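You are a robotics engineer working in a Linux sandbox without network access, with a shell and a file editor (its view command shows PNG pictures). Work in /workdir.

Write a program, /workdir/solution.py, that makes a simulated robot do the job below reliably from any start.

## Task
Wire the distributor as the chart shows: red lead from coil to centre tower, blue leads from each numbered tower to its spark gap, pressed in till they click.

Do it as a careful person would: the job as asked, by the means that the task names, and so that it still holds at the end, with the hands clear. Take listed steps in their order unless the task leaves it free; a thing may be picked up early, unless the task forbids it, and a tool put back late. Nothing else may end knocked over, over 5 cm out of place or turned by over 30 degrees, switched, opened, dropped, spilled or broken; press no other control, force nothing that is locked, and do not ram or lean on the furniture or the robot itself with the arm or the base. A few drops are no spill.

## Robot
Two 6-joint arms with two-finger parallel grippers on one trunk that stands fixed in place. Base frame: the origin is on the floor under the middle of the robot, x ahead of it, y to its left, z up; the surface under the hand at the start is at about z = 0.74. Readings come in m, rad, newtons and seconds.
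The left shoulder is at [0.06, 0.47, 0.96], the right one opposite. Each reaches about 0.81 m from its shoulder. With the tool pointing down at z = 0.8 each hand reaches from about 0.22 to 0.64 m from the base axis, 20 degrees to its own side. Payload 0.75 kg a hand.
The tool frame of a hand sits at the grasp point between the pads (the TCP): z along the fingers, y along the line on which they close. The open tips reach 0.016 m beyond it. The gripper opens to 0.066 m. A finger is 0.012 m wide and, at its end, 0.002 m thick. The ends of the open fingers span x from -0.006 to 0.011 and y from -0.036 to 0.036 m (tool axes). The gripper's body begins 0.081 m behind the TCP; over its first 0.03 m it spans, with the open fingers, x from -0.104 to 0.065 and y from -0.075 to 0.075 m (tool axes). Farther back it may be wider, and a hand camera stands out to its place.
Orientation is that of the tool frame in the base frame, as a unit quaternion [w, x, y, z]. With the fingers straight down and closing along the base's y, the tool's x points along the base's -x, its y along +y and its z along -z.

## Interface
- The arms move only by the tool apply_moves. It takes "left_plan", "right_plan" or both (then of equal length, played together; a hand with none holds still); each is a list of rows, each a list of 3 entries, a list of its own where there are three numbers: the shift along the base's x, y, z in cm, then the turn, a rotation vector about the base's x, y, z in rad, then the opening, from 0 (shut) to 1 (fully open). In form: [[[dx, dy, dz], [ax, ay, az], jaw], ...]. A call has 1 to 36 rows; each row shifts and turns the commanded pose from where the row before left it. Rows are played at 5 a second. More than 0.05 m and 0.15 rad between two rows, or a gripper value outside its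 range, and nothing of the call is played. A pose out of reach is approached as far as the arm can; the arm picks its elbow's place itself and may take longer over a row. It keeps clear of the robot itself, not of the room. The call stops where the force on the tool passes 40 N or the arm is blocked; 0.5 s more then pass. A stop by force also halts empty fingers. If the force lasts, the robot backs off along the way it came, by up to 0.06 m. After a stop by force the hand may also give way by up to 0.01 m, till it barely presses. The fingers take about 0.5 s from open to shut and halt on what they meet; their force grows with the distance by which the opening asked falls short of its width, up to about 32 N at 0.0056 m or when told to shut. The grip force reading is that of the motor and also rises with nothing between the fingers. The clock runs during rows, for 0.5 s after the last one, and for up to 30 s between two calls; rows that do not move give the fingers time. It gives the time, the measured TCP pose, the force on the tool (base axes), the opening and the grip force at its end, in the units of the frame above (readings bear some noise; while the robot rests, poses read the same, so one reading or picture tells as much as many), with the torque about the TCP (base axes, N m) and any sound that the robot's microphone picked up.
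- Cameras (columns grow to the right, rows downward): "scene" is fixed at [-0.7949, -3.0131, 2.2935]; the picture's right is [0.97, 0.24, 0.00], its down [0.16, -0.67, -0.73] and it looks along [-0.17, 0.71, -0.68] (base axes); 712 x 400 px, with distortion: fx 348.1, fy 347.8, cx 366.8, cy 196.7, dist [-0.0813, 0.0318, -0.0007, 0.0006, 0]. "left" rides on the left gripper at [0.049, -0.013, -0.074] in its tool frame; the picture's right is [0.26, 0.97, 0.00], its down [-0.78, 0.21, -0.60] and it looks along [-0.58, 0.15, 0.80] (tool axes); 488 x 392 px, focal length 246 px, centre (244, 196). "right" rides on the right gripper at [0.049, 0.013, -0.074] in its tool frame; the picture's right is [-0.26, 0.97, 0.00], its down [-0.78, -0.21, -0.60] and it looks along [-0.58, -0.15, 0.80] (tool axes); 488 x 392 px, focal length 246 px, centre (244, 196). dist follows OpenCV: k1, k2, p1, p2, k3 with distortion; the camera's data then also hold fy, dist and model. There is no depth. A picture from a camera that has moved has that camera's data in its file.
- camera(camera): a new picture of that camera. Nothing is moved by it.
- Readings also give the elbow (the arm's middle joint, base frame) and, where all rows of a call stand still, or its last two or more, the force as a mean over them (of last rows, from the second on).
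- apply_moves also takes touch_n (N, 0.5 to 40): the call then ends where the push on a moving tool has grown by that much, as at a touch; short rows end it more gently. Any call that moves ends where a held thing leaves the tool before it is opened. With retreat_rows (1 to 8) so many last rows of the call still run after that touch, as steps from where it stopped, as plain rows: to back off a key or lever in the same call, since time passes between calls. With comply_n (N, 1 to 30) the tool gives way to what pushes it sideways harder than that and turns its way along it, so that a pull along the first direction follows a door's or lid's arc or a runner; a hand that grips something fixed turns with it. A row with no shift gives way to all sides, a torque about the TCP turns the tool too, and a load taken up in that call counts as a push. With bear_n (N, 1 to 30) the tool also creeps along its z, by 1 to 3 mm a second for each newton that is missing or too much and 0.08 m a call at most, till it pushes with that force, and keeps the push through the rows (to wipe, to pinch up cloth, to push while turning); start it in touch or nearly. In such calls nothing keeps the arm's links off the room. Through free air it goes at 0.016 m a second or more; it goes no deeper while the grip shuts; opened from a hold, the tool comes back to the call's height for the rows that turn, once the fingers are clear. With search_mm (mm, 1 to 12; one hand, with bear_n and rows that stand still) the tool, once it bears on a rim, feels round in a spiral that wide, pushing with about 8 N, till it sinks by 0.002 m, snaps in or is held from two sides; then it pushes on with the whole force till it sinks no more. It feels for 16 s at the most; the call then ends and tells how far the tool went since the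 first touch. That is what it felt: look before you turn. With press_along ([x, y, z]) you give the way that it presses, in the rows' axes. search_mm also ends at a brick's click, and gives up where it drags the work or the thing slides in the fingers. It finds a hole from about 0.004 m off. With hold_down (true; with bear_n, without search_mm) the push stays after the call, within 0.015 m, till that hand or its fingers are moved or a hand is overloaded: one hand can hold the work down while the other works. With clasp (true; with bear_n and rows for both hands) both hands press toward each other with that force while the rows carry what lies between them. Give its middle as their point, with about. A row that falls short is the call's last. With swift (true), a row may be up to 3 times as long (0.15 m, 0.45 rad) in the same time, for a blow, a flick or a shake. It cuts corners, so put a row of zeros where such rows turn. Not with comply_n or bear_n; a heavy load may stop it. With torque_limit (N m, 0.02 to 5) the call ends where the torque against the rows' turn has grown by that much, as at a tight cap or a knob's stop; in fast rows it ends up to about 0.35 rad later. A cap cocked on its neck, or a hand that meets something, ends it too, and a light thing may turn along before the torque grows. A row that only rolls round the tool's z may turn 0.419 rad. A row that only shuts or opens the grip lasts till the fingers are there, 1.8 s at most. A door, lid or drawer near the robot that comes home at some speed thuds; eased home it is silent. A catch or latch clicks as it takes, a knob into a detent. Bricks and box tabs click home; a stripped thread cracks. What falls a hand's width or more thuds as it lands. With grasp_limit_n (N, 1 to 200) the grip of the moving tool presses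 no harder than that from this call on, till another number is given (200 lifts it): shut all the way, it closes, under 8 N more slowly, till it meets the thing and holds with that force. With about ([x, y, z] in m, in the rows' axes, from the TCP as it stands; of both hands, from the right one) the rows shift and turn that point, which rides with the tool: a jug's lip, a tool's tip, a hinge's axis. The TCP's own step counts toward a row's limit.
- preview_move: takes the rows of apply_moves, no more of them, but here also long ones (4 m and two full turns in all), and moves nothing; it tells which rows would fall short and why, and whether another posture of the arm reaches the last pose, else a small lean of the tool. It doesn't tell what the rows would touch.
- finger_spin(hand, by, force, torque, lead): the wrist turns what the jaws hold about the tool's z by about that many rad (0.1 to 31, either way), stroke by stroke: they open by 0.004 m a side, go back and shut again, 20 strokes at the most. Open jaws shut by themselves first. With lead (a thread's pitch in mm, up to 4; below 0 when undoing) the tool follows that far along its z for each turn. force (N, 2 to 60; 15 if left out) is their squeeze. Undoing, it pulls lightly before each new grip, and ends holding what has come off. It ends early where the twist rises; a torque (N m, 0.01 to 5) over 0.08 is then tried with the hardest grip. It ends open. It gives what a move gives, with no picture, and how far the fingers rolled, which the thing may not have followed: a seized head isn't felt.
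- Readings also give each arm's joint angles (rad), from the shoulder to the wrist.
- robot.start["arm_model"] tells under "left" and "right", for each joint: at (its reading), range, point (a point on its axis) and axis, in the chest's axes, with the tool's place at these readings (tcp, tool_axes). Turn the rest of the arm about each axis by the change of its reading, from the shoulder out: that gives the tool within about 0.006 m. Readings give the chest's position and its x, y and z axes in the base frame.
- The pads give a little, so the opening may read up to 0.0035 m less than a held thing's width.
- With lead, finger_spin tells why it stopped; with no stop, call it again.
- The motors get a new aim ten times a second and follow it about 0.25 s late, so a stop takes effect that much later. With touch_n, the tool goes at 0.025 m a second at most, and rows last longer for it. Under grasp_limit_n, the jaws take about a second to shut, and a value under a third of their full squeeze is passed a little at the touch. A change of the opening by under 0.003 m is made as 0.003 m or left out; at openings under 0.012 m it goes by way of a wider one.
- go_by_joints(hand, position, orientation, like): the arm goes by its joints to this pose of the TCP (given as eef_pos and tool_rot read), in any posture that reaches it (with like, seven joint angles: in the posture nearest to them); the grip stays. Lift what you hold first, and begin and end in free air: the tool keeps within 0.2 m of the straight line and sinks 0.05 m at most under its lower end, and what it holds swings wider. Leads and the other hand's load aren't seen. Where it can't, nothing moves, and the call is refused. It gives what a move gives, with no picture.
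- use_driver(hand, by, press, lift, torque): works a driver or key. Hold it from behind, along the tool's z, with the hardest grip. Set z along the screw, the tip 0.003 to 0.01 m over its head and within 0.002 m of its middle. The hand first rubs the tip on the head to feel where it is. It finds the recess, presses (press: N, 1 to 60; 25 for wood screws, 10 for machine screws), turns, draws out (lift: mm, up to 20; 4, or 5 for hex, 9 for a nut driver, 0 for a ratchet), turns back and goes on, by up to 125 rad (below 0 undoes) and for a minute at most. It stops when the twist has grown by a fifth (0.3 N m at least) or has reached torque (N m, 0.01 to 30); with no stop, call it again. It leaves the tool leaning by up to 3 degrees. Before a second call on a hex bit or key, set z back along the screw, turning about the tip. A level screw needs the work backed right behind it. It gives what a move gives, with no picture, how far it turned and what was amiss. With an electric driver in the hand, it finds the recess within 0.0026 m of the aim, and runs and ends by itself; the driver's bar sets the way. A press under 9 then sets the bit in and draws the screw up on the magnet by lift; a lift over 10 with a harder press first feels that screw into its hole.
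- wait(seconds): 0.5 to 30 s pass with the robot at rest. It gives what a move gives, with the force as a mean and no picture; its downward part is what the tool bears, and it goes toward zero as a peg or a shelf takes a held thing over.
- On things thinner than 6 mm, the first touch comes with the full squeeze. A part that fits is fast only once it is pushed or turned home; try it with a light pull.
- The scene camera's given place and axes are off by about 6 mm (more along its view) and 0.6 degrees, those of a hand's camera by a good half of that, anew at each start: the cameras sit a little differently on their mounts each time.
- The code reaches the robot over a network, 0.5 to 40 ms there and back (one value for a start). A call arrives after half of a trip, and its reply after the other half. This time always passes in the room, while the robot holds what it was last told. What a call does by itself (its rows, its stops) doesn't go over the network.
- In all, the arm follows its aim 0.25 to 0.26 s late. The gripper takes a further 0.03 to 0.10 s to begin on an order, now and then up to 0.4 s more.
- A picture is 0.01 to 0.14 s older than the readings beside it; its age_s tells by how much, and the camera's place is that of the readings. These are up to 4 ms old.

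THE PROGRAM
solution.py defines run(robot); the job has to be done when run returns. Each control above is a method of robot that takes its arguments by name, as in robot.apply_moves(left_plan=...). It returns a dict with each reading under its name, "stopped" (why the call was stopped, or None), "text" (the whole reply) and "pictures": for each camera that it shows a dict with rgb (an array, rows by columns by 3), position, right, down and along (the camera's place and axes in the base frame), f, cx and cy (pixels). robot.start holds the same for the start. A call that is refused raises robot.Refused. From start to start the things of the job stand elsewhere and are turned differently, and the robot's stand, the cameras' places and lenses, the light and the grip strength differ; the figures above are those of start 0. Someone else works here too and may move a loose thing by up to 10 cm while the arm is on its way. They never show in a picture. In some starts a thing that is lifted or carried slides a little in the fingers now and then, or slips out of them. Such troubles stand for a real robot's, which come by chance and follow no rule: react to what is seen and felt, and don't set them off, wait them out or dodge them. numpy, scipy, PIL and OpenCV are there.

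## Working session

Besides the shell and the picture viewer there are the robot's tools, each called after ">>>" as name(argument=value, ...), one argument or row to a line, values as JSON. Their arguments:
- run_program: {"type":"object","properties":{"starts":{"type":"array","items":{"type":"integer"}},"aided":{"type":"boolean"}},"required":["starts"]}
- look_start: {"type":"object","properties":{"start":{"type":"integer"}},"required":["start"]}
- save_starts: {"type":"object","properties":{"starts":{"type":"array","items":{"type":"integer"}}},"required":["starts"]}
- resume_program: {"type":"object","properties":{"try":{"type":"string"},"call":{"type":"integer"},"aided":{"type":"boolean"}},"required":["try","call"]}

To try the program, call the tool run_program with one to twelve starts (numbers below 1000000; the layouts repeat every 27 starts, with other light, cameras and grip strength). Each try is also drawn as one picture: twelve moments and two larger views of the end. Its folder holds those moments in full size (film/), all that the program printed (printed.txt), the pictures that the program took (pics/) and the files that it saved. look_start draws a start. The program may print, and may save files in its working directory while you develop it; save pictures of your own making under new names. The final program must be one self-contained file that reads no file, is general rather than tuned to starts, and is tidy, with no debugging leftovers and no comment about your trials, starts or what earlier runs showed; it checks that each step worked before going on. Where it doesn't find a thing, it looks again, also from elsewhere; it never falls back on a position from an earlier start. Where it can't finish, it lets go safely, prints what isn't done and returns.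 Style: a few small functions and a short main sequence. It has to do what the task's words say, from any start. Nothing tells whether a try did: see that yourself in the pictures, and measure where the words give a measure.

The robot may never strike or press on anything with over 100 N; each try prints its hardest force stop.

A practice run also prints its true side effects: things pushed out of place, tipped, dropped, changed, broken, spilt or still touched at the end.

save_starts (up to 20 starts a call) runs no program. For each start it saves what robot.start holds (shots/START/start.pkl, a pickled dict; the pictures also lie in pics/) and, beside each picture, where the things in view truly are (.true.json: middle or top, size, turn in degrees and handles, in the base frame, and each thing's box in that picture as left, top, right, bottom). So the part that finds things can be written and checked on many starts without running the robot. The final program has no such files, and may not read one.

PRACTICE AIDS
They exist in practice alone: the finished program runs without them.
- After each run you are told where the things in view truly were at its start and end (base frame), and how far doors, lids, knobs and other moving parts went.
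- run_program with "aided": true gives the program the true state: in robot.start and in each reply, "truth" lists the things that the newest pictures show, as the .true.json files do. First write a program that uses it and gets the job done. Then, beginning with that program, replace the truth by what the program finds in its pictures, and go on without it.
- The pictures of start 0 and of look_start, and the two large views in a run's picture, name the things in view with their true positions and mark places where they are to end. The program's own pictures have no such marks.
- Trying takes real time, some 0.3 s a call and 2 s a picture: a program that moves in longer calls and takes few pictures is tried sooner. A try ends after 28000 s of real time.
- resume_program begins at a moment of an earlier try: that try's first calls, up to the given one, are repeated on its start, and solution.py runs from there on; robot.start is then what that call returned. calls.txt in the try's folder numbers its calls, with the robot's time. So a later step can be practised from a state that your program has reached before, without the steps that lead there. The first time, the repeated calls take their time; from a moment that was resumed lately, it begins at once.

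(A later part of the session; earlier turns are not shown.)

```bash
cd /workdir && wc -l src/*.py dev/tail.py && cat src/a_head.py src/b_view.py src/c_board.py
```

```text
   60 src/a_head.py
   86 src/b_view.py
  119 src/c_board.py
  135 src/d_boot.py
  218 src/e_arm.py
  161 src/f_bench.py
  254 src/g_grip.py
  124 src/h_plug.py
  159 src/i_main.py
   65 dev/tail.py
 1381 total
"""Wires the distributor test board: coil to centre tower, and each numbered tower to its spark gap.

The arms' readings are too coarse for a 7 mm hole, so every fine move is measured in the picture of the
hand that makes it: outline models of the board and of a boot are fitted to the picture's edges.
Lengths are in metres unless a table says mm.
"""
from collections import namedtuple
from contextlib import suppress
from itertools import combinations

import cv2
import numpy as np
from scipy.optimize import least_squares
from scipy.spatial.transform import Rotation

MM = 0.001
DEG = np.pi / 180
TABLE = 0.74
EX, EY, EZ = np.eye(3)


class Trouble(Exception):
    """A step did not work."""


# ---------------------------------------------------------------- geometry

def turn(vector):
    return cv2.Rodrigues(np.asarray(vector, float))[0]


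def turn_of(matrix):
    return Rotation.from_matrix(matrix).as_rotvec()


def unit(v):
    return v / np.linalg.norm(v, axis=-1, keepdims=True)


def level(angle):
    return np.array([np.cos(angle), np.sin(angle), 0.0])


def bearing(v):
    return np.arctan2(v[1], v[0])


def wrap(angle):
    return (angle + np.pi) % (2 * np.pi) - np.pi


def tool_axes(heading, pitch):
    """Fingers straight down at pitch 0; they point along the heading as the pitch grows."""
    return turn(EZ * heading) @ turn(-EY * pitch) @ np.diag([-1.0, 1.0, -1.0])



def fan(axis, about, step, count):
    """A direction, turned about another by so many steps either way."""
    return [turn(unit(about) * step * k) @ axis for k in range(-count, count + 1)]

# ---------------------------------------------------------------- pictures

class View:
    """A picture with its camera's place (eye) and axes (columns: right, down, along)."""

    def __init__(self, picture):
        self.rgb = picture["rgb"].astype(np.float32) / 255
        self.lab = cv2.GaussianBlur(cv2.cvtColor(self.rgb, cv2.COLOR_RGB2Lab), (0, 0), 0.8)
        self.size = np.array(self.rgb.shape[1::-1])
        self.f = picture["f"]
        self.centre = np.array([picture["cx"], picture["cy"]]) - 0.5
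        self.eye = np.array(picture["position"], float)
        self.axes = Rotation.from_matrix(np.array([picture[k] for k in ("right", "down", "along")]).T).as_matrix()
        self.edge_maps = self.board = None

    def project(self, points):
        q = (points - self.eye) @ self.axes
        return self.f * q[..., :2] / np.maximum(q[..., 2:], 1e-3) + self.centre

    def ray(self, pixel):
        return unit(self.axes @ np.append((pixel - self.centre) / self.f, 1))

    def outline(self, points, tangents):
        """Pixels and edge normals of outline points, and which of them lie in the picture."""
        pixels = self.project(points)
        along = unit(self.project(points + 1e-4 * tangents) - pixels + 1e-9)
        return pixels, along[:, ::-1] * [-1, 1], ((pixels > 4) & (pixels < self.size - 5)).all(axis=1)

    def nearest_edges(self, pixels, normals, reach):
        """Looks along each normal for an edge; gives its place and a weight."""
        steps = np.arange(-reach - 1, reach + 1.1, 0.5)
        line = pixels[:, None] + steps[:, None] * normals[:, None]
        colours = sum(sample(self.lab, line + k * normals[:, None, ::-1] * [-1, 1]) for k in (-1, 0, 1)) / 3
        slope = np.linalg.norm(colours[:, 2:] - colours[:, :-2], axis=2)
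        before, at, after, steps = slope[:, :-2], slope[:, 1:-1], slope[:, 2:], steps[2:-2]
        merit = np.where((at > before) & (at >= after), np.minimum(at, 12) * np.exp(-(steps / reach) ** 2), 0)
        best = np.arange(len(pixels)), merit.argmax(axis=1)
        offset = steps[best[1]] + 0.25 * (before - after)[best] / np.minimum((before - 2 * at + after)[best], -1e-6)
        weight = np.clip((at[best] - 1.2) / 5, 0, 1) * (merit[best] > 0)
        return pixels + np.clip(offset, -reach, reach)[:, None] * normals, weight

    def best_shift(self, pixels, normals, reach):
        """The shift in pixels that lays an outline best on edges of its own direction, and its score."""
        if self.edge_maps is None:
            gx, gy = cv2.Sobel(self.lab, -1, 1, 0) / 8, cv2.Sobel(self.lab, -1, 0, 1) / 8
            slopes = [np.linalg.norm(gx * np.cos(a) + gy * np.sin(a), axis=2) for a in np.arange(8) * np.pi / 8]
            self.edge_maps = [np.pad(cv2.GaussianBlur((on - off) / (on + off + 4), (0, 0), 1.2), 64)
                              for on, off in zip(slopes, slopes[4:] + slopes[:4])]
        kinds = np.round(np.arctan2(normals[:, 1], normals[:, 0]) * 8 / np.pi).astype(int) % 8
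        side = 2 * reach + 1
        score = np.zeros((side, side), np.float32)
        for (u, v), kind in zip(np.round(pixels).astype(int) + 64 - reach, kinds):
            score += self.edge_maps[kind][v:v + side, u:u + side]
        v, u = np.unravel_index(score.argmax(), score.shape)
        return np.array([u, v]) - reach, float(score.max())


def sample(image, pixels):
    pixels = pixels.astype(np.float32)
    return cv2.remap(image, pixels[..., 0], pixels[..., 1], cv2.INTER_LINEAR, borderMode=cv2.BORDER_REPLICATE)


def circle(centre, radius, count, u=EX, v=EY):
    """Points and tangents."""
    a = np.linspace(0, 2 * np.pi, count, endpoint=False)[:, None]
    return centre + radius * (np.cos(a) * u + np.sin(a) * v), np.cos(a) * v - np.sin(a) * u


def segment(a, b, count):
    """Points and tangents."""
    return a + (np.arange(count)[:, None] + 0.5) / count * (b - a), np.tile(unit(b - a), (count, 1))


def flanks(eye, foot, axis, length, r0, r1, count):
    """The two silhouette lines of a cone's frustum."""
    height = (eye - foot) @ axis
    across = eye - foot - height * axis
    c = np.clip((r0 + (r1 - r0) * height / length) / np.linalg.norm(across), -1, 1)
    u, v = c * unit(across), np.sqrt(1 - c * c) * np.cross(axis, unit(across))
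    return [segment(foot + r0 * w, foot + length * axis + r1 * w, count) for w in (u + v, u - v)]


def joined(parts):
    return np.vstack([p for p, _ in parts]), np.vstack([t for _, t in parts])


# ---------------------------------------------------------------- the board

# In mm from the middle of the plate's underside; x runs from the spark gaps to the distributor.
SOCKETS = {"coil": (48.5, 118, 145), "centre tower": (48.5, 13, 148),
           "tower 1": (72.5, 37, 142), "tower 2": (24.5, 37, 142),
           "tower 3": (72.5, -11, 142), "tower 4": (24.5, -11, 142),
           **{f"gap {n}": (-63.7, 81 - 53 * n, 79) for n in (1, 2, 3, 4)}}
POST_FEET = {"coil": 118, "gap": 49.6, "tower": 122, "centre": 122}
POSTS = [(x, y, POST_FEET[name.split()[0]], z, 9.3, 9) for name, (x, y, z) in SOCKETS.items()]
BODIES = [(48.5, 13, 88.5, 122, 50, 46.3), (48.5, 13, 61, 88.5, 43.7, 43.7),
          (48.5, 118, 14, 109, 27.6, 27.6), (48.5, 118, 109, 118, 27.6, 20.4)]
ROUND_PARTS = np.array(POSTS + BODIES) * MM                      # x, y, foot, top, radius at foot and top
BOXES = np.array([[(-101.6, -159.6, 0), (104.4, 156.3, 14)], [(-101.5, -157.8, 14), (-42.2, 57.4, 49.6)]]) * MM


def fixed_board_edges():
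    parts = []
    for x, y, z0, z1, r0, r1 in ROUND_PARTS:
        count = 16 if r0 < 0.02 else 36
        parts += [circle(np.array([x, y, z0]), r0, count), circle(np.array([x, y, z1]), r1, count)]
    for name, top in SOCKETS.items():
        parts.append(circle(np.array(top) * MM, 3.7 * MM, 12))
        if name.startswith("gap"):
            parts.append(circle(np.array([-101.5, top[1], 32.2]) * MM, 10.9 * MM, 12, EY, EZ))
    parts += [circle(np.array([48.5, 118, z]) * MM, 27.6 * MM, 36) for z in (44.2, 70.4)]
    for (x0, y0, _), (x1, y1, z) in BOXES:
        corners = np.array([[x0, y0, z], [x1, y0, z], [x1, y1, z], [x0, y1, z]])
        parts += [segment(a, b, int(np.linalg.norm(b - a) / 0.008)) for a, b in zip(corners, np.roll(corners, 1, 0))]
    return parts


BOARD_EDGES = fixed_board_edges()


def hidden_by_board(points, eye):
    """Which points the board's own parts hide from the eye (all in the board's frame)."""
    sight = eye - points + 1e-9
    hidden = np.zeros(len(points), bool)
    for x, y, z0, z1, r0, r1 in ROUND_PARTS:
        a, b = (z0 + 3e-4 - points[:, 2]) / sight[:, 2], (z1 - 3e-4 - points[:, 2]) / sight[:, 2]
        first, last = np.maximum(np.minimum(a, b), 0), np.minimum(np.maximum(a, b), 1)
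        t = (([x, y] - points[:, :2]) * sight[:, :2]).sum(axis=1) / (sight[:, :2] ** 2).sum(axis=1)
        q = points + np.clip(t, first, last)[:, None] * sight
        radius = r0 + (r1 - r0) * (q[:, 2] - z0) / (z1 - z0)
        hidden |= (first < last) & (np.hypot(q[:, 0] - x, q[:, 1] - y) < radius - 3e-4)
    for low, high in BOXES:
        a, b = (low + 5e-4 - points) / sight, (high - 5e-4 - points) / sight
        hidden |= np.maximum(np.minimum(a, b).max(axis=1), 0) < np.minimum(np.maximum(a, b).min(axis=1), 1)
    return hidden


class Board:
    def __init__(self, x, y, yaw):
        self.origin, self.yaw, self.axes = np.array([x, y, TABLE]), yaw, turn(EZ * yaw)

    def world(self, points):
        return points @ self.axes.T + self.origin

    def local(self, points):
        return (points - self.origin) @ self.axes

    def socket(self, name):
        return self.world(np.array(SOCKETS[name]) * MM)

    def edges(self, view):
        """The points of the board's edges that the view should show, their pixels and edge normals."""
        eye = self.local(view.eye)
        parts = list(BOARD_EDGES)
        for x, y, z0, z1, r0, r1 in ROUND_PARTS:
            parts += flanks(eye, np.array([x, y, z0]), EZ, z1 - z0, r0, r1, int((z1 - z0) / 0.005) + 2)
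        points, tangents = joined(parts)
        pixels, normals, inside = view.outline(self.world(points), tangents @ self.axes.T)
        inside[inside] = ~hidden_by_board(points[inside], eye)
        return self.world(points[inside]), pixels[inside], normals[inside]

    def align(self, view, reaches=(6, 5, 4, 3, 2, 2), sway=0.01, swing=0.04):
        """Corrects the view's camera pose till the board's edges fit; gives how many of them do."""
        eye0, axes0, agree = view.eye, view.axes, 0
        for reach in reaches:
            points, pixels, normals = self.edges(view)
            if len(points) < 30:
                return 0
            found, weight = view.nearest_edges(pixels, normals, reach)
            for _ in range(4):
                arm = points - view.eye
                depth = arm @ view.axes[:, 2]
                pixels = view.project(points)
                miss = ((found - pixels) * normals).sum(axis=1)
                slope = np.c_[view.f * normals, -((pixels - view.centre) * normals).sum(axis=1)] @ view.axes.T
                slope = -np.c_[slope, np.cross(arm, slope)] / depth[:, None]
                w = weight / (1 + (miss * 4 / reach) ** 2)
                prior = np.repeat([sway, swing], 3) ** -2.0
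                drift = np.r_[view.eye - eye0, turn_of(view.axes @ axes0.T)]
                step = np.linalg.solve(slope.T @ (w[:, None] * slope) + np.diag(prior),
                                       slope.T @ (w * miss) - prior * drift)
                view.eye, view.axes = view.eye + step[:3], turn(step[3:]) @ view.axes
            agree = float(weight @ (np.abs(miss) < 0.7))
        return agree


def search_board(view):
    """Finds the board anywhere before the robot; gives the camera's pose in the board's frame and the fit."""
    guesses = []
    for x in np.arange(0.40, 0.61, 0.05):
        for y in np.arange(-0.20, 0.21, 0.05):
            for yaw in np.arange(-30, 31, 6) * DEG:
                _, pixels, normals = Board(x, y, yaw).edges(view)
                shift, score = view.best_shift(pixels[::2], normals[::2], 22)
                guesses.append((score, x, y, yaw, *shift))
    read, fits = (view.eye, view.axes), []
    for _, x, y, yaw, du, dv in sorted(guesses, reverse=True)[:6]:
        board = Board(x, y, yaw)
        view.axes = view.axes @ turn(np.array([dv, -du, 0]) / view.f)
        agree = board.align(view, (8, 6, 5, 4, 3, 2, 2), 0.03, 0.1)
        fits.append((agree, board.local(view.eye), board.axes.T @ view.axes))
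        view.eye, view.axes = read
    return max(fits, key=lambda fit: fit[0])
```

```bash
cd /workdir && cat src/d_boot.py src/e_arm.py
```

```text
# ---------------------------------------------------------------- the boots

# Distance from the pin's tip and radius, in mm: chamfer, pin, body, cone.
BOOT = np.array([(0, 1.6), (1.8, 3.2), (14, 3.2), (14, 8), (38, 8), (54, 4.2)]) * MM
PIN = 14 * MM
# Spots (along, across) that should be black, brass, cable and clear of black.
BLACK_SPOTS = np.array([(s, t) for s in (19, 25, 31, 37) for t in (-5, 0, 5)] + [(43, -3), (43, 3), (49, 0)]) * MM
BRASS_SPOTS = np.array([(s, t) for s in (3, 6, 9) for t in (-1.5, 1.5)]) * MM
CABLE_SPOTS = np.array([(58, 0), (61, 0), (64, 0)]) * MM
CLEAR_SPOTS = np.array([(s, t) for s in (3, 8) for t in (-7, 7)] + [(52, -8), (52, 8), (58, -7), (58, 7)]) * MM


def ramp(x, low, high):
    return np.clip((x - low) / (high - low), 0, 1)


def colour_maps(view):
    """How black, brass, red and blue each pixel is."""
    r, g, b = cv2.GaussianBlur(view.rgb, (0, 0), 0.8).transpose(2, 0, 1)
    top = np.maximum(np.maximum(r, g), b)
    light = np.percentile(top, 92)
    scale = top + 0.04
    black = ramp(top / light, 0.62, 0.42) * ramp((top - np.minimum(np.minimum(r, g), b)) / light, 0.16, 0.08)
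    brass = ramp((g - b) / scale, 0.14, 0.30) * ramp((r - g) / scale, 0.42, 0.30) * ramp((r - g) / scale, -0.04, 0.03)
    red = ramp((r - g) / scale, 0.25, 0.50)
    blue = ramp((b - r) / scale, 0.20, 0.45)
    return np.dstack([black, brass, red, blue])


def boot_scores(view, maps, tips, axes):
    """For each guess, how much it looks like a boot, and how red and how blue its cable is."""
    across = unit(np.cross(axes, tips - view.eye))

    def mean(spots):
        points = tips[:, None] + spots[:, :1] * axes[:, None] + spots[:, 1:] * across[:, None]
        return sample(maps, view.project(points)).mean(axis=1)

    cable = mean(CABLE_SPOTS)[:, 2:]
    score = (mean(BLACK_SPOTS)[:, 0] * (0.2 + 0.8 * mean(BRASS_SPOTS)[:, 1]) * (0.7 + 0.3 * cable.max(axis=1))
             * (1 - 0.4 * mean(CLEAR_SPOTS)[:, 0]))
    return score, cable


class Boot:
    """A boot by its pin's tip and its axis, which points from the tip to the cable."""

    def __init__(self, tip, axis, colour=None):
        self.tip, self.axis, self.colour = tip, unit(axis), colour

    def at(self, distance):
        return self.tip + distance * self.axis

    def edges(self, eye):
        parts = []
        for (s0, r0), (s1, r1), count in zip(BOOT[[0, 1, 3, 4]], BOOT[[1, 2, 4, 5]], (1, 6, 9, 7)):
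            parts += flanks(eye, self.at(s0), self.axis, s1 - s0, r0, r1, count)
        across = unit(np.cross(self.axis, eye - self.tip))
        near = np.cross(across, self.axis)
        for (s, r), count in zip(BOOT[[0, 3, 5]], (4, 9, 5)):
            side = 1 if s > PIN or (eye - self.at(s)) @ self.axis > 0 else -1
            a = np.linspace(-1, 1, count)[:, None]
            parts.append((self.at(s) + r * (side * np.cos(a) * near + np.sin(a) * across),
                          np.cos(a) * across - side * np.sin(a) * near))
        return joined(parts)

    def moved(self, step):
        middle, axis = self.at(0.027) + step[:3], turn(step[3:]) @ self.axis
        return Boot(middle - 0.027 * axis, axis, self.colour)

    def fitted(self, views, belief, reaches=(5, 4, 3, 2, 2)):
        """Fits the outline to the views' edges; belief(boot) gives what else is known, in standard deviations.

        Blur and the fingers falsify the boot's width, so that is left free and its length tells the range.
        """
        boot, swell = self, 0.04
        for reach in reaches:
            marks, in_sight = [], 0
            for view in views:
                points, tangents = boot.edges(view.eye)
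                arms = points - boot.at(0.027)
                radial = arms - np.outer(arms @ boot.axis, boot.axis)
                pixels, normals, inside = view.outline(points + swell * radial, tangents)
                found, weight = view.nearest_edges(pixels, normals, reach)
                if view.board:
                    inside &= ~hidden_by_board(view.board.local(points), view.board.local(view.eye))
                marks.append((view, arms, radial, found, normals, weight * inside))
                in_sight += max(inside.sum(), 0.7 * len(inside))

            def misses(x):
                middle, spin = boot.at(0.027) + x[:3], turn(x[3:6])
                return np.concatenate([((view.project(middle + (arms + x[6] * radial) @ spin.T) - found) * normals).sum(axis=1)
                                       for view, arms, radial, found, normals, _ in marks])

            def costs(x):
                miss = misses(x)
                return np.r_[np.sqrt(weights) * miss / (1 + (miss * 4 / reach) ** 2) ** 0.4,
                             belief(boot.moved(x[:6])), x[3:6], (x[6] - 0.04) / 0.08]

            weights = np.concatenate([mark[-1] for mark in marks])
            x = least_squares(costs, np.r_[np.zeros(6), swell], x_scale=[1e-3] * 3 + [0.03] * 4, max_nfev=8).x
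            agree = float(weights @ (np.abs(misses(x)) < 0.8)) / in_sight
            boot, swell = boot.moved(x[:6]), x[6]
        boot.agree, boot.swell = agree, swell
        return boot


def best_boots(view, middles, axes, least=0.3):
    """The boots that the view shows, out of all pairs of these middles and axes, best first."""
    maps = colour_maps(view)
    pixels = view.project(middles)
    middles = middles[((pixels > 0) & (pixels < view.size)).all(axis=1)]
    middles = middles[maps[..., 0][tuple(view.project(middles).astype(int).T[::-1])] > 0.5]
    guesses = []
    for axis in axes:
        for part in np.array_split(middles, len(middles) // 20000 + 1) if len(middles) else []:
            score, cable = boot_scores(view, maps, part - 0.027 * axis, np.tile(axis, (len(part), 1)))
            guesses += [(score[i], part[i], axis, cable[i]) for i in np.flatnonzero(score > least)]
    boots = []
    for score, middle, axis, (red, blue) in sorted(guesses, key=lambda guess: -guess[0]):
        boot = Boot(middle - 0.027 * axis, axis, "red" if red > blue else "blue")
        boot.score = score
        if all(np.linalg.norm(view.ray(view.project(boot.at(s))) - unit(other.at(s) - view.eye))
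               > 0.011 / np.linalg.norm(middle - view.eye) for other in boots for s in (0.007, 0.027)):
            boots.append(boot)
    return boots


def grid(centre, *steps):
    """Points around a centre; each further argument is a step vector and how many steps to go either way."""
    points = centre[None]
    for vector, count in steps:
        points = (points[:, None] + np.arange(-count, count + 1)[:, None] * vector).reshape(-1, 3)
    return points


# ---------------------------------------------------------------- the arms

UPPER_ARM, FOREARM, HAND = np.array([0.06, 0, 0.3]), 0.3, 0.2
TIPS = np.array([0.01, 0, 0.015])
JOINT_LOW = np.array([-3.0, -1.75, 0.36, -2.75, 0.14, -2.9])
JOINT_HIGH = np.array([3.0, 1.2, 3.0, 2.75, 2.15, 2.9])
SLACK = np.array([0.003, 0.0145, 0.0075, 0.005, 0.005, 0.004])    # how far friction lets a joint trail its aim
SAG = np.array([0, 0.021, 0.007, 0, 0, 0])                        # how far the weight takes it past its aim
STIFFNESS = np.array([300, 240, 260, 90, 90, 90])                 # N m per rad
FULL_OPENING = 0.066
# Balls that fill a finger and the rest of the left hand: x, y, z in the tool's frame and radius, in mm.
FINGER = np.array([(6, 1, 13, 2.5), (0, 1, 13, 2.5), (9, 3, 1, 3.5), (-2, 3, 1, 3.5), (13, 4.5, -13, 5), (-6, 4.5, -14, 5),
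                   (16, 6, -25, 6.5), (-12, 6, -28, 6.5), (19, 7.5, -36, 8), (23, 9, -49, 10), (-20, 9, -50, 10),
                   (0, 9, -52, 10), (12, 10, -70, 12), (-12, 10, -70, 12)]) * MM
PALM = np.array([*[(0, y, -105, 27) for y in (-48, -24, 0, 24, 48)], (0, 0, -150, 35), (0, 0, -200, 35),
                 (54, -13, -88, 23), (-45, 0, -120, 18), (-80, 0, -110, 26)]) * MM


class Arm:
    """One arm, moved in joint space; q holds its joint angles, corrected by the calibration."""

    def __init__(self, robot, name):
        self.robot, self.name, self.side = robot, name, 1 if name == "left" else -1
        self.shoulder = np.array([0.06, 0.47 * self.side, 0.96])
        self.signs = np.array([-self.side, 1, 1, -self.side, 1, -self.side])
        self.errors = np.zeros(12)                                # joint zeros, camera's shift, camera's turn
        self.read(robot.start if f"{name}_width" in robot.start else robot.wait(seconds=0.5))
        self.slack, self.sag = SLACK, SAG
        self.aim, self.lag = self.reading - SAG, np.zeros(6)
        self.opening, self.snaps = self.width, 0
        self.mount = self.held = self.taken_at = None

    def read(self, reply):
        self.reply = reply
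        self.reading = np.array(reply[f"{self.name}_joint angles"])[[0, 1, 3, 4, 5, 6]] * self.signs
        self.width = reply[f"{self.name}_width"]
        self.force = np.array(reply[f"{self.name}_contact_force"])

    @property
    def q(self):
        return self.reading + self.errors[:6]

    def pose(self, q=None):
        q = self.q if q is None else q
        upper = turn(EZ * q[0]) @ turn(EY * q[1])
        fore = upper @ turn(EY * q[2])
        axes = fore @ turn(EZ * q[3]) @ turn(EY * q[4]) @ turn(EZ * q[5])
        return self.shoulder + upper @ UPPER_ARM + FOREARM * fore[:, 2] + HAND * axes[:, 2], axes

    def stretch(self, point, axes):
        return np.linalg.norm(point - HAND * axes[:, 2] - self.shoulder)

    def solve(self, point, axes):
        """The joint angles for a tool pose, or None. The wrist is always bent the same way, so it never flips."""
        wrist, span, upper = point - HAND * axes[:, 2] - self.shoulder, self.stretch(point, axes), np.linalg.norm(UPPER_ARM)
        if not 0.15 < span < 0.602:
            return None
        crook = np.arctan2(UPPER_ARM[0], UPPER_ARM[2])
        shoulder = np.arccos(wrist[2] / span) - np.arccos((upper ** 2 + span ** 2 - FOREARM ** 2) / (2 * upper * span)) - crook
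        elbow = np.pi - np.arccos((upper ** 2 + FOREARM ** 2 - span ** 2) / (2 * upper * FOREARM)) + crook
        m = (turn(EZ * bearing(wrist)) @ turn(EY * (shoulder + elbow))).T @ axes
        q = np.array([bearing(wrist), shoulder, elbow, np.arctan2(m[1, 2], m[0, 2]),
                      np.arccos(np.clip(m[2, 2], -1, 1)), np.arctan2(m[2, 1], -m[2, 0])])
        return q if (q > JOINT_LOW).all() and (q < JOINT_HIGH).all() else None

    def place(self, offset, q=None):
        """Where a point is that rides with the tool."""
        point, axes = self.pose(q)
        return point + axes @ offset

    def jacobian(self, offset, q=None, joints=6):
        """How a point that rides with the tool moves with each joint."""
        q = self.q if q is None else q
        return (np.array([self.place(offset, q + step) for step in 1e-5 * np.eye(6)[:joints]]) - self.place(offset, q)).T / 1e-5

    def path(self, start, goal, speed=1.0):
        """Joint angles on the way between two: the wrist turns evenly while the fingertips go straight."""
        first, last = self.place(TIPS, start), self.place(TIPS, goal)
        count = int(max(np.linalg.norm(last - first) / 0.014, np.abs(goal - start).max() / 0.05) / speed) + 1
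        path, swing = [], min(abs(goal[3] - start[3]), 2.6)
        for share in (1 - np.cos(np.linspace(0, np.pi, count + 1)[1:])) / 2:
            q = start + share * (goal - start)
            q[4] = max(q[4] * np.cos(swing / 2) / np.cos((share - 0.5) * swing), JOINT_LOW[4])
            for _ in range(3):
                slope = self.jacobian(TIPS, q, 3)
                miss = first + share * (last - first) - self.place(TIPS, q)
                q[:3] += np.linalg.solve(slope.T @ slope + 0.002 * np.eye(3), slope.T @ miss)
            path.append(np.clip(q, JOINT_LOW, JOINT_HIGH))
        return path[:-1] + [goal]

    def command(self, steps, rest=1):
        """Plays steps of the joints' aims, one row each unless a step is too long for that."""
        rows, jaw = [], float(np.clip(self.opening / FULL_OPENING, 0, 1))
        for step in list(steps) + [np.zeros(6)] * rest:
            (p0, r0), (p1, r1) = self.pose(self.aim), self.pose(self.aim + step)
            parts = int(max(np.linalg.norm(p1 - p0) / 0.042, np.linalg.norm(turn_of(r1 @ r0.T)) / 0.13)) + 1
            for _ in range(parts):
                (p0, r0), (p1, r1) = self.pose(self.aim), self.pose(self.aim + step / parts)
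                self.aim = self.aim + step / parts
                rows.append([(100 * (p1 - p0)).tolist(), turn_of(r1 @ r0.T).tolist(), jaw])
        for first in range(0, len(rows), 36):
            self.read(self.robot.apply_moves(**{f"{self.name}_plan": rows[first:first + 36]}))
            self.snaps += any(line.startswith("heard") and ("snap" in line or "click" in line)
                              for line in self.reply["text"].splitlines())
            if self.reply["stopped"] or "commanded pose is now" in self.reply["text"]:
                self.aim, self.lag = self.reading.copy(), np.minimum(self.sag, self.slack)
                raise Trouble(f"the {self.name} arm did not get through its move ({self.reply['stopped']})")

    def take_up(self, change):
        """The step of the aims that makes this change of the joints in spite of their slack."""
        slack = np.where(np.abs(change) > 2e-4, self.slack * np.sign(change) - self.lag, 0)
        self.lag = self.lag + slack
        return change + slack

    def feel_slack(self):
        """Rocks the joints a little in free air to learn their slack and sag in this posture."""
        trails = []
        for way in np.array([[1, 1, -1, 1, 1, 1], [-1, -1, 1, -1, -1, -1]]):
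            self.command([(self.reading - self.sag + way * (1.3 * SLACK + 0.004) - self.aim) / 3] * 3)
            trails.append(self.aim - self.reading)
        self.sag, self.lag = -(trails[0] + trails[1]) / 2, (trails[1] - trails[0]) / 2
        self.slack = np.clip(np.abs(self.lag), 0.4 * SLACK, 1.6 * SLACK)
        note('  slack', (self.slack * 1e3).round(), (self.sag * 1e3).round())

    def relax(self):
        """Takes the load off the hand without moving it."""
        self.lag = np.zeros(6)
        self.command([(self.reading - self.sag - self.aim) / 3] * 3)

    def follow(self, path):
        self.command([self.take_up(step) for step in np.diff([self.q, *path], axis=0)])

    def move(self, q, speed=1.0):
        self.follow(self.path(self.q, q, speed))

    def reset(self, point, axes):
        """Goes to a pose in free air from any posture, and so learns exactly where the joints are aimed."""
        q, (*xyz, w) = self.solve(point, axes), Rotation.from_matrix(axes).as_quat()
        try:
            self.read(self.robot.go_by_joints(hand=self.name, position=point.tolist(), orientation=[w, *xyz],
                                              like=np.insert(q * self.signs, 2, 0).tolist()))
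        except self.robot.Refused as refusal:
            raise Trouble(f"the {self.name} arm can't go to its rest: {refusal}")
        self.aim = q
        self.lag = np.clip(q + self.sag - self.reading, -self.slack, self.slack)

    def go(self, point, axes=None, speed=1.0, within=0.006):
        q = self.solve(point, self.pose()[1] if axes is None else axes)
        if q is None:
            raise Trouble(f"the {self.name} arm can't reach {point.round(2)}")
        for _ in range(3):
            self.move(q, speed)
            if np.linalg.norm(self.pose()[0] - point) < within:
                break
            if np.linalg.norm(self.force) > 16:
                raise Trouble(f"something is in the {self.name} hand's way")

    def shift(self, vector, offset=np.zeros(3)):
        """A small move of a point that rides with the tool, made by the three big joints alone."""
        change = np.r_[np.linalg.solve(self.jacobian(offset)[:, :3], vector), 0, 0, 0]
        self.move(self.q + change, 0.5)

    def lean(self, spin, offset):
        """A small turn about a point that rides with the tool."""
        spins = [turn_of(self.pose(self.q + step)[1] @ self.pose()[1].T) / 1e-5 for step in 1e-5 * np.eye(6)]
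        slope = np.vstack([10 * self.jacobian(offset), np.transpose(spins)])
        self.move(self.q + np.linalg.solve(slope.T @ slope + 0.003 * np.eye(6), slope.T @ np.r_[0, 0, 0, spin]), 0.4)

    def lower(self, distance, offset):
        """Lets a point that rides with the tool down by the shoulder alone."""
        change = np.zeros(6)
        change[1] = -distance / self.jacobian(offset)[2, 1]
        step = self.take_up(change)
        step[[0, 2]] = -self.lag[[0, 2]]
        self.lag[[0, 2]] = 0
        self.command([step - change] + [change / 3] * 3)

    def grip(self, opening):
        self.opening = opening
        self.command([], rest=3)

    def release(self, opening):
        self.held = None
        self.grip(opening)

    def has_boot(self):
        return 0.011 < self.width < 0.019

    def camera_pose(self, reading, errors):
        point, axes = self.pose(reading + errors[:6])
        return point + axes @ (self.mount[0] + errors[6:9]), axes @ turn(errors[9:]) @ self.mount[1]

    def look(self):
        view = View(self.robot.camera(camera=self.name)["pictures"][self.name])
        if self.mount is None:
            w, *xyz = self.reply[f"{self.name}_tool_rot"]
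            axes = Rotation.from_quat([*xyz, w]).as_matrix()
            self.mount = axes.T @ (view.eye - self.reply[f"{self.name}_eef_pos"]), axes.T @ view.axes
        view.eye, view.axes = self.camera_pose(self.reading, self.errors)
        return view

    def seen_pose(self, view):
        """The tool's pose as it follows from a view whose camera pose has been corrected."""
        axes = view.axes @ (turn(self.errors[9:]) @ self.mount[1]).T
        return view.eye - axes @ (self.mount[0] + self.errors[6:9]), axes

    def watch_pose(self, point, heading, pitch, distance):
        """A tool pose that shows a point just beyond the fingertips."""
        axes = tool_axes(heading, pitch)
        return point - axes @ (np.array([0.0485, -0.013 * self.side, -0.074])
                               + distance * unit(np.array([-0.3, 0.1 * self.side, 0.95]))), axes

    def balls(self, point, axes, opening):
        """The hand as balls: centres and radii."""
        fingers = FINGER + [0, opening / 2, 0, 0]
        balls = np.vstack([fingers, fingers * [1, -1, 1, 1], PALM * [1, self.side, 1, 1]])
        return point + balls[:, :3] @ axes.T, balls[:, 3]
```

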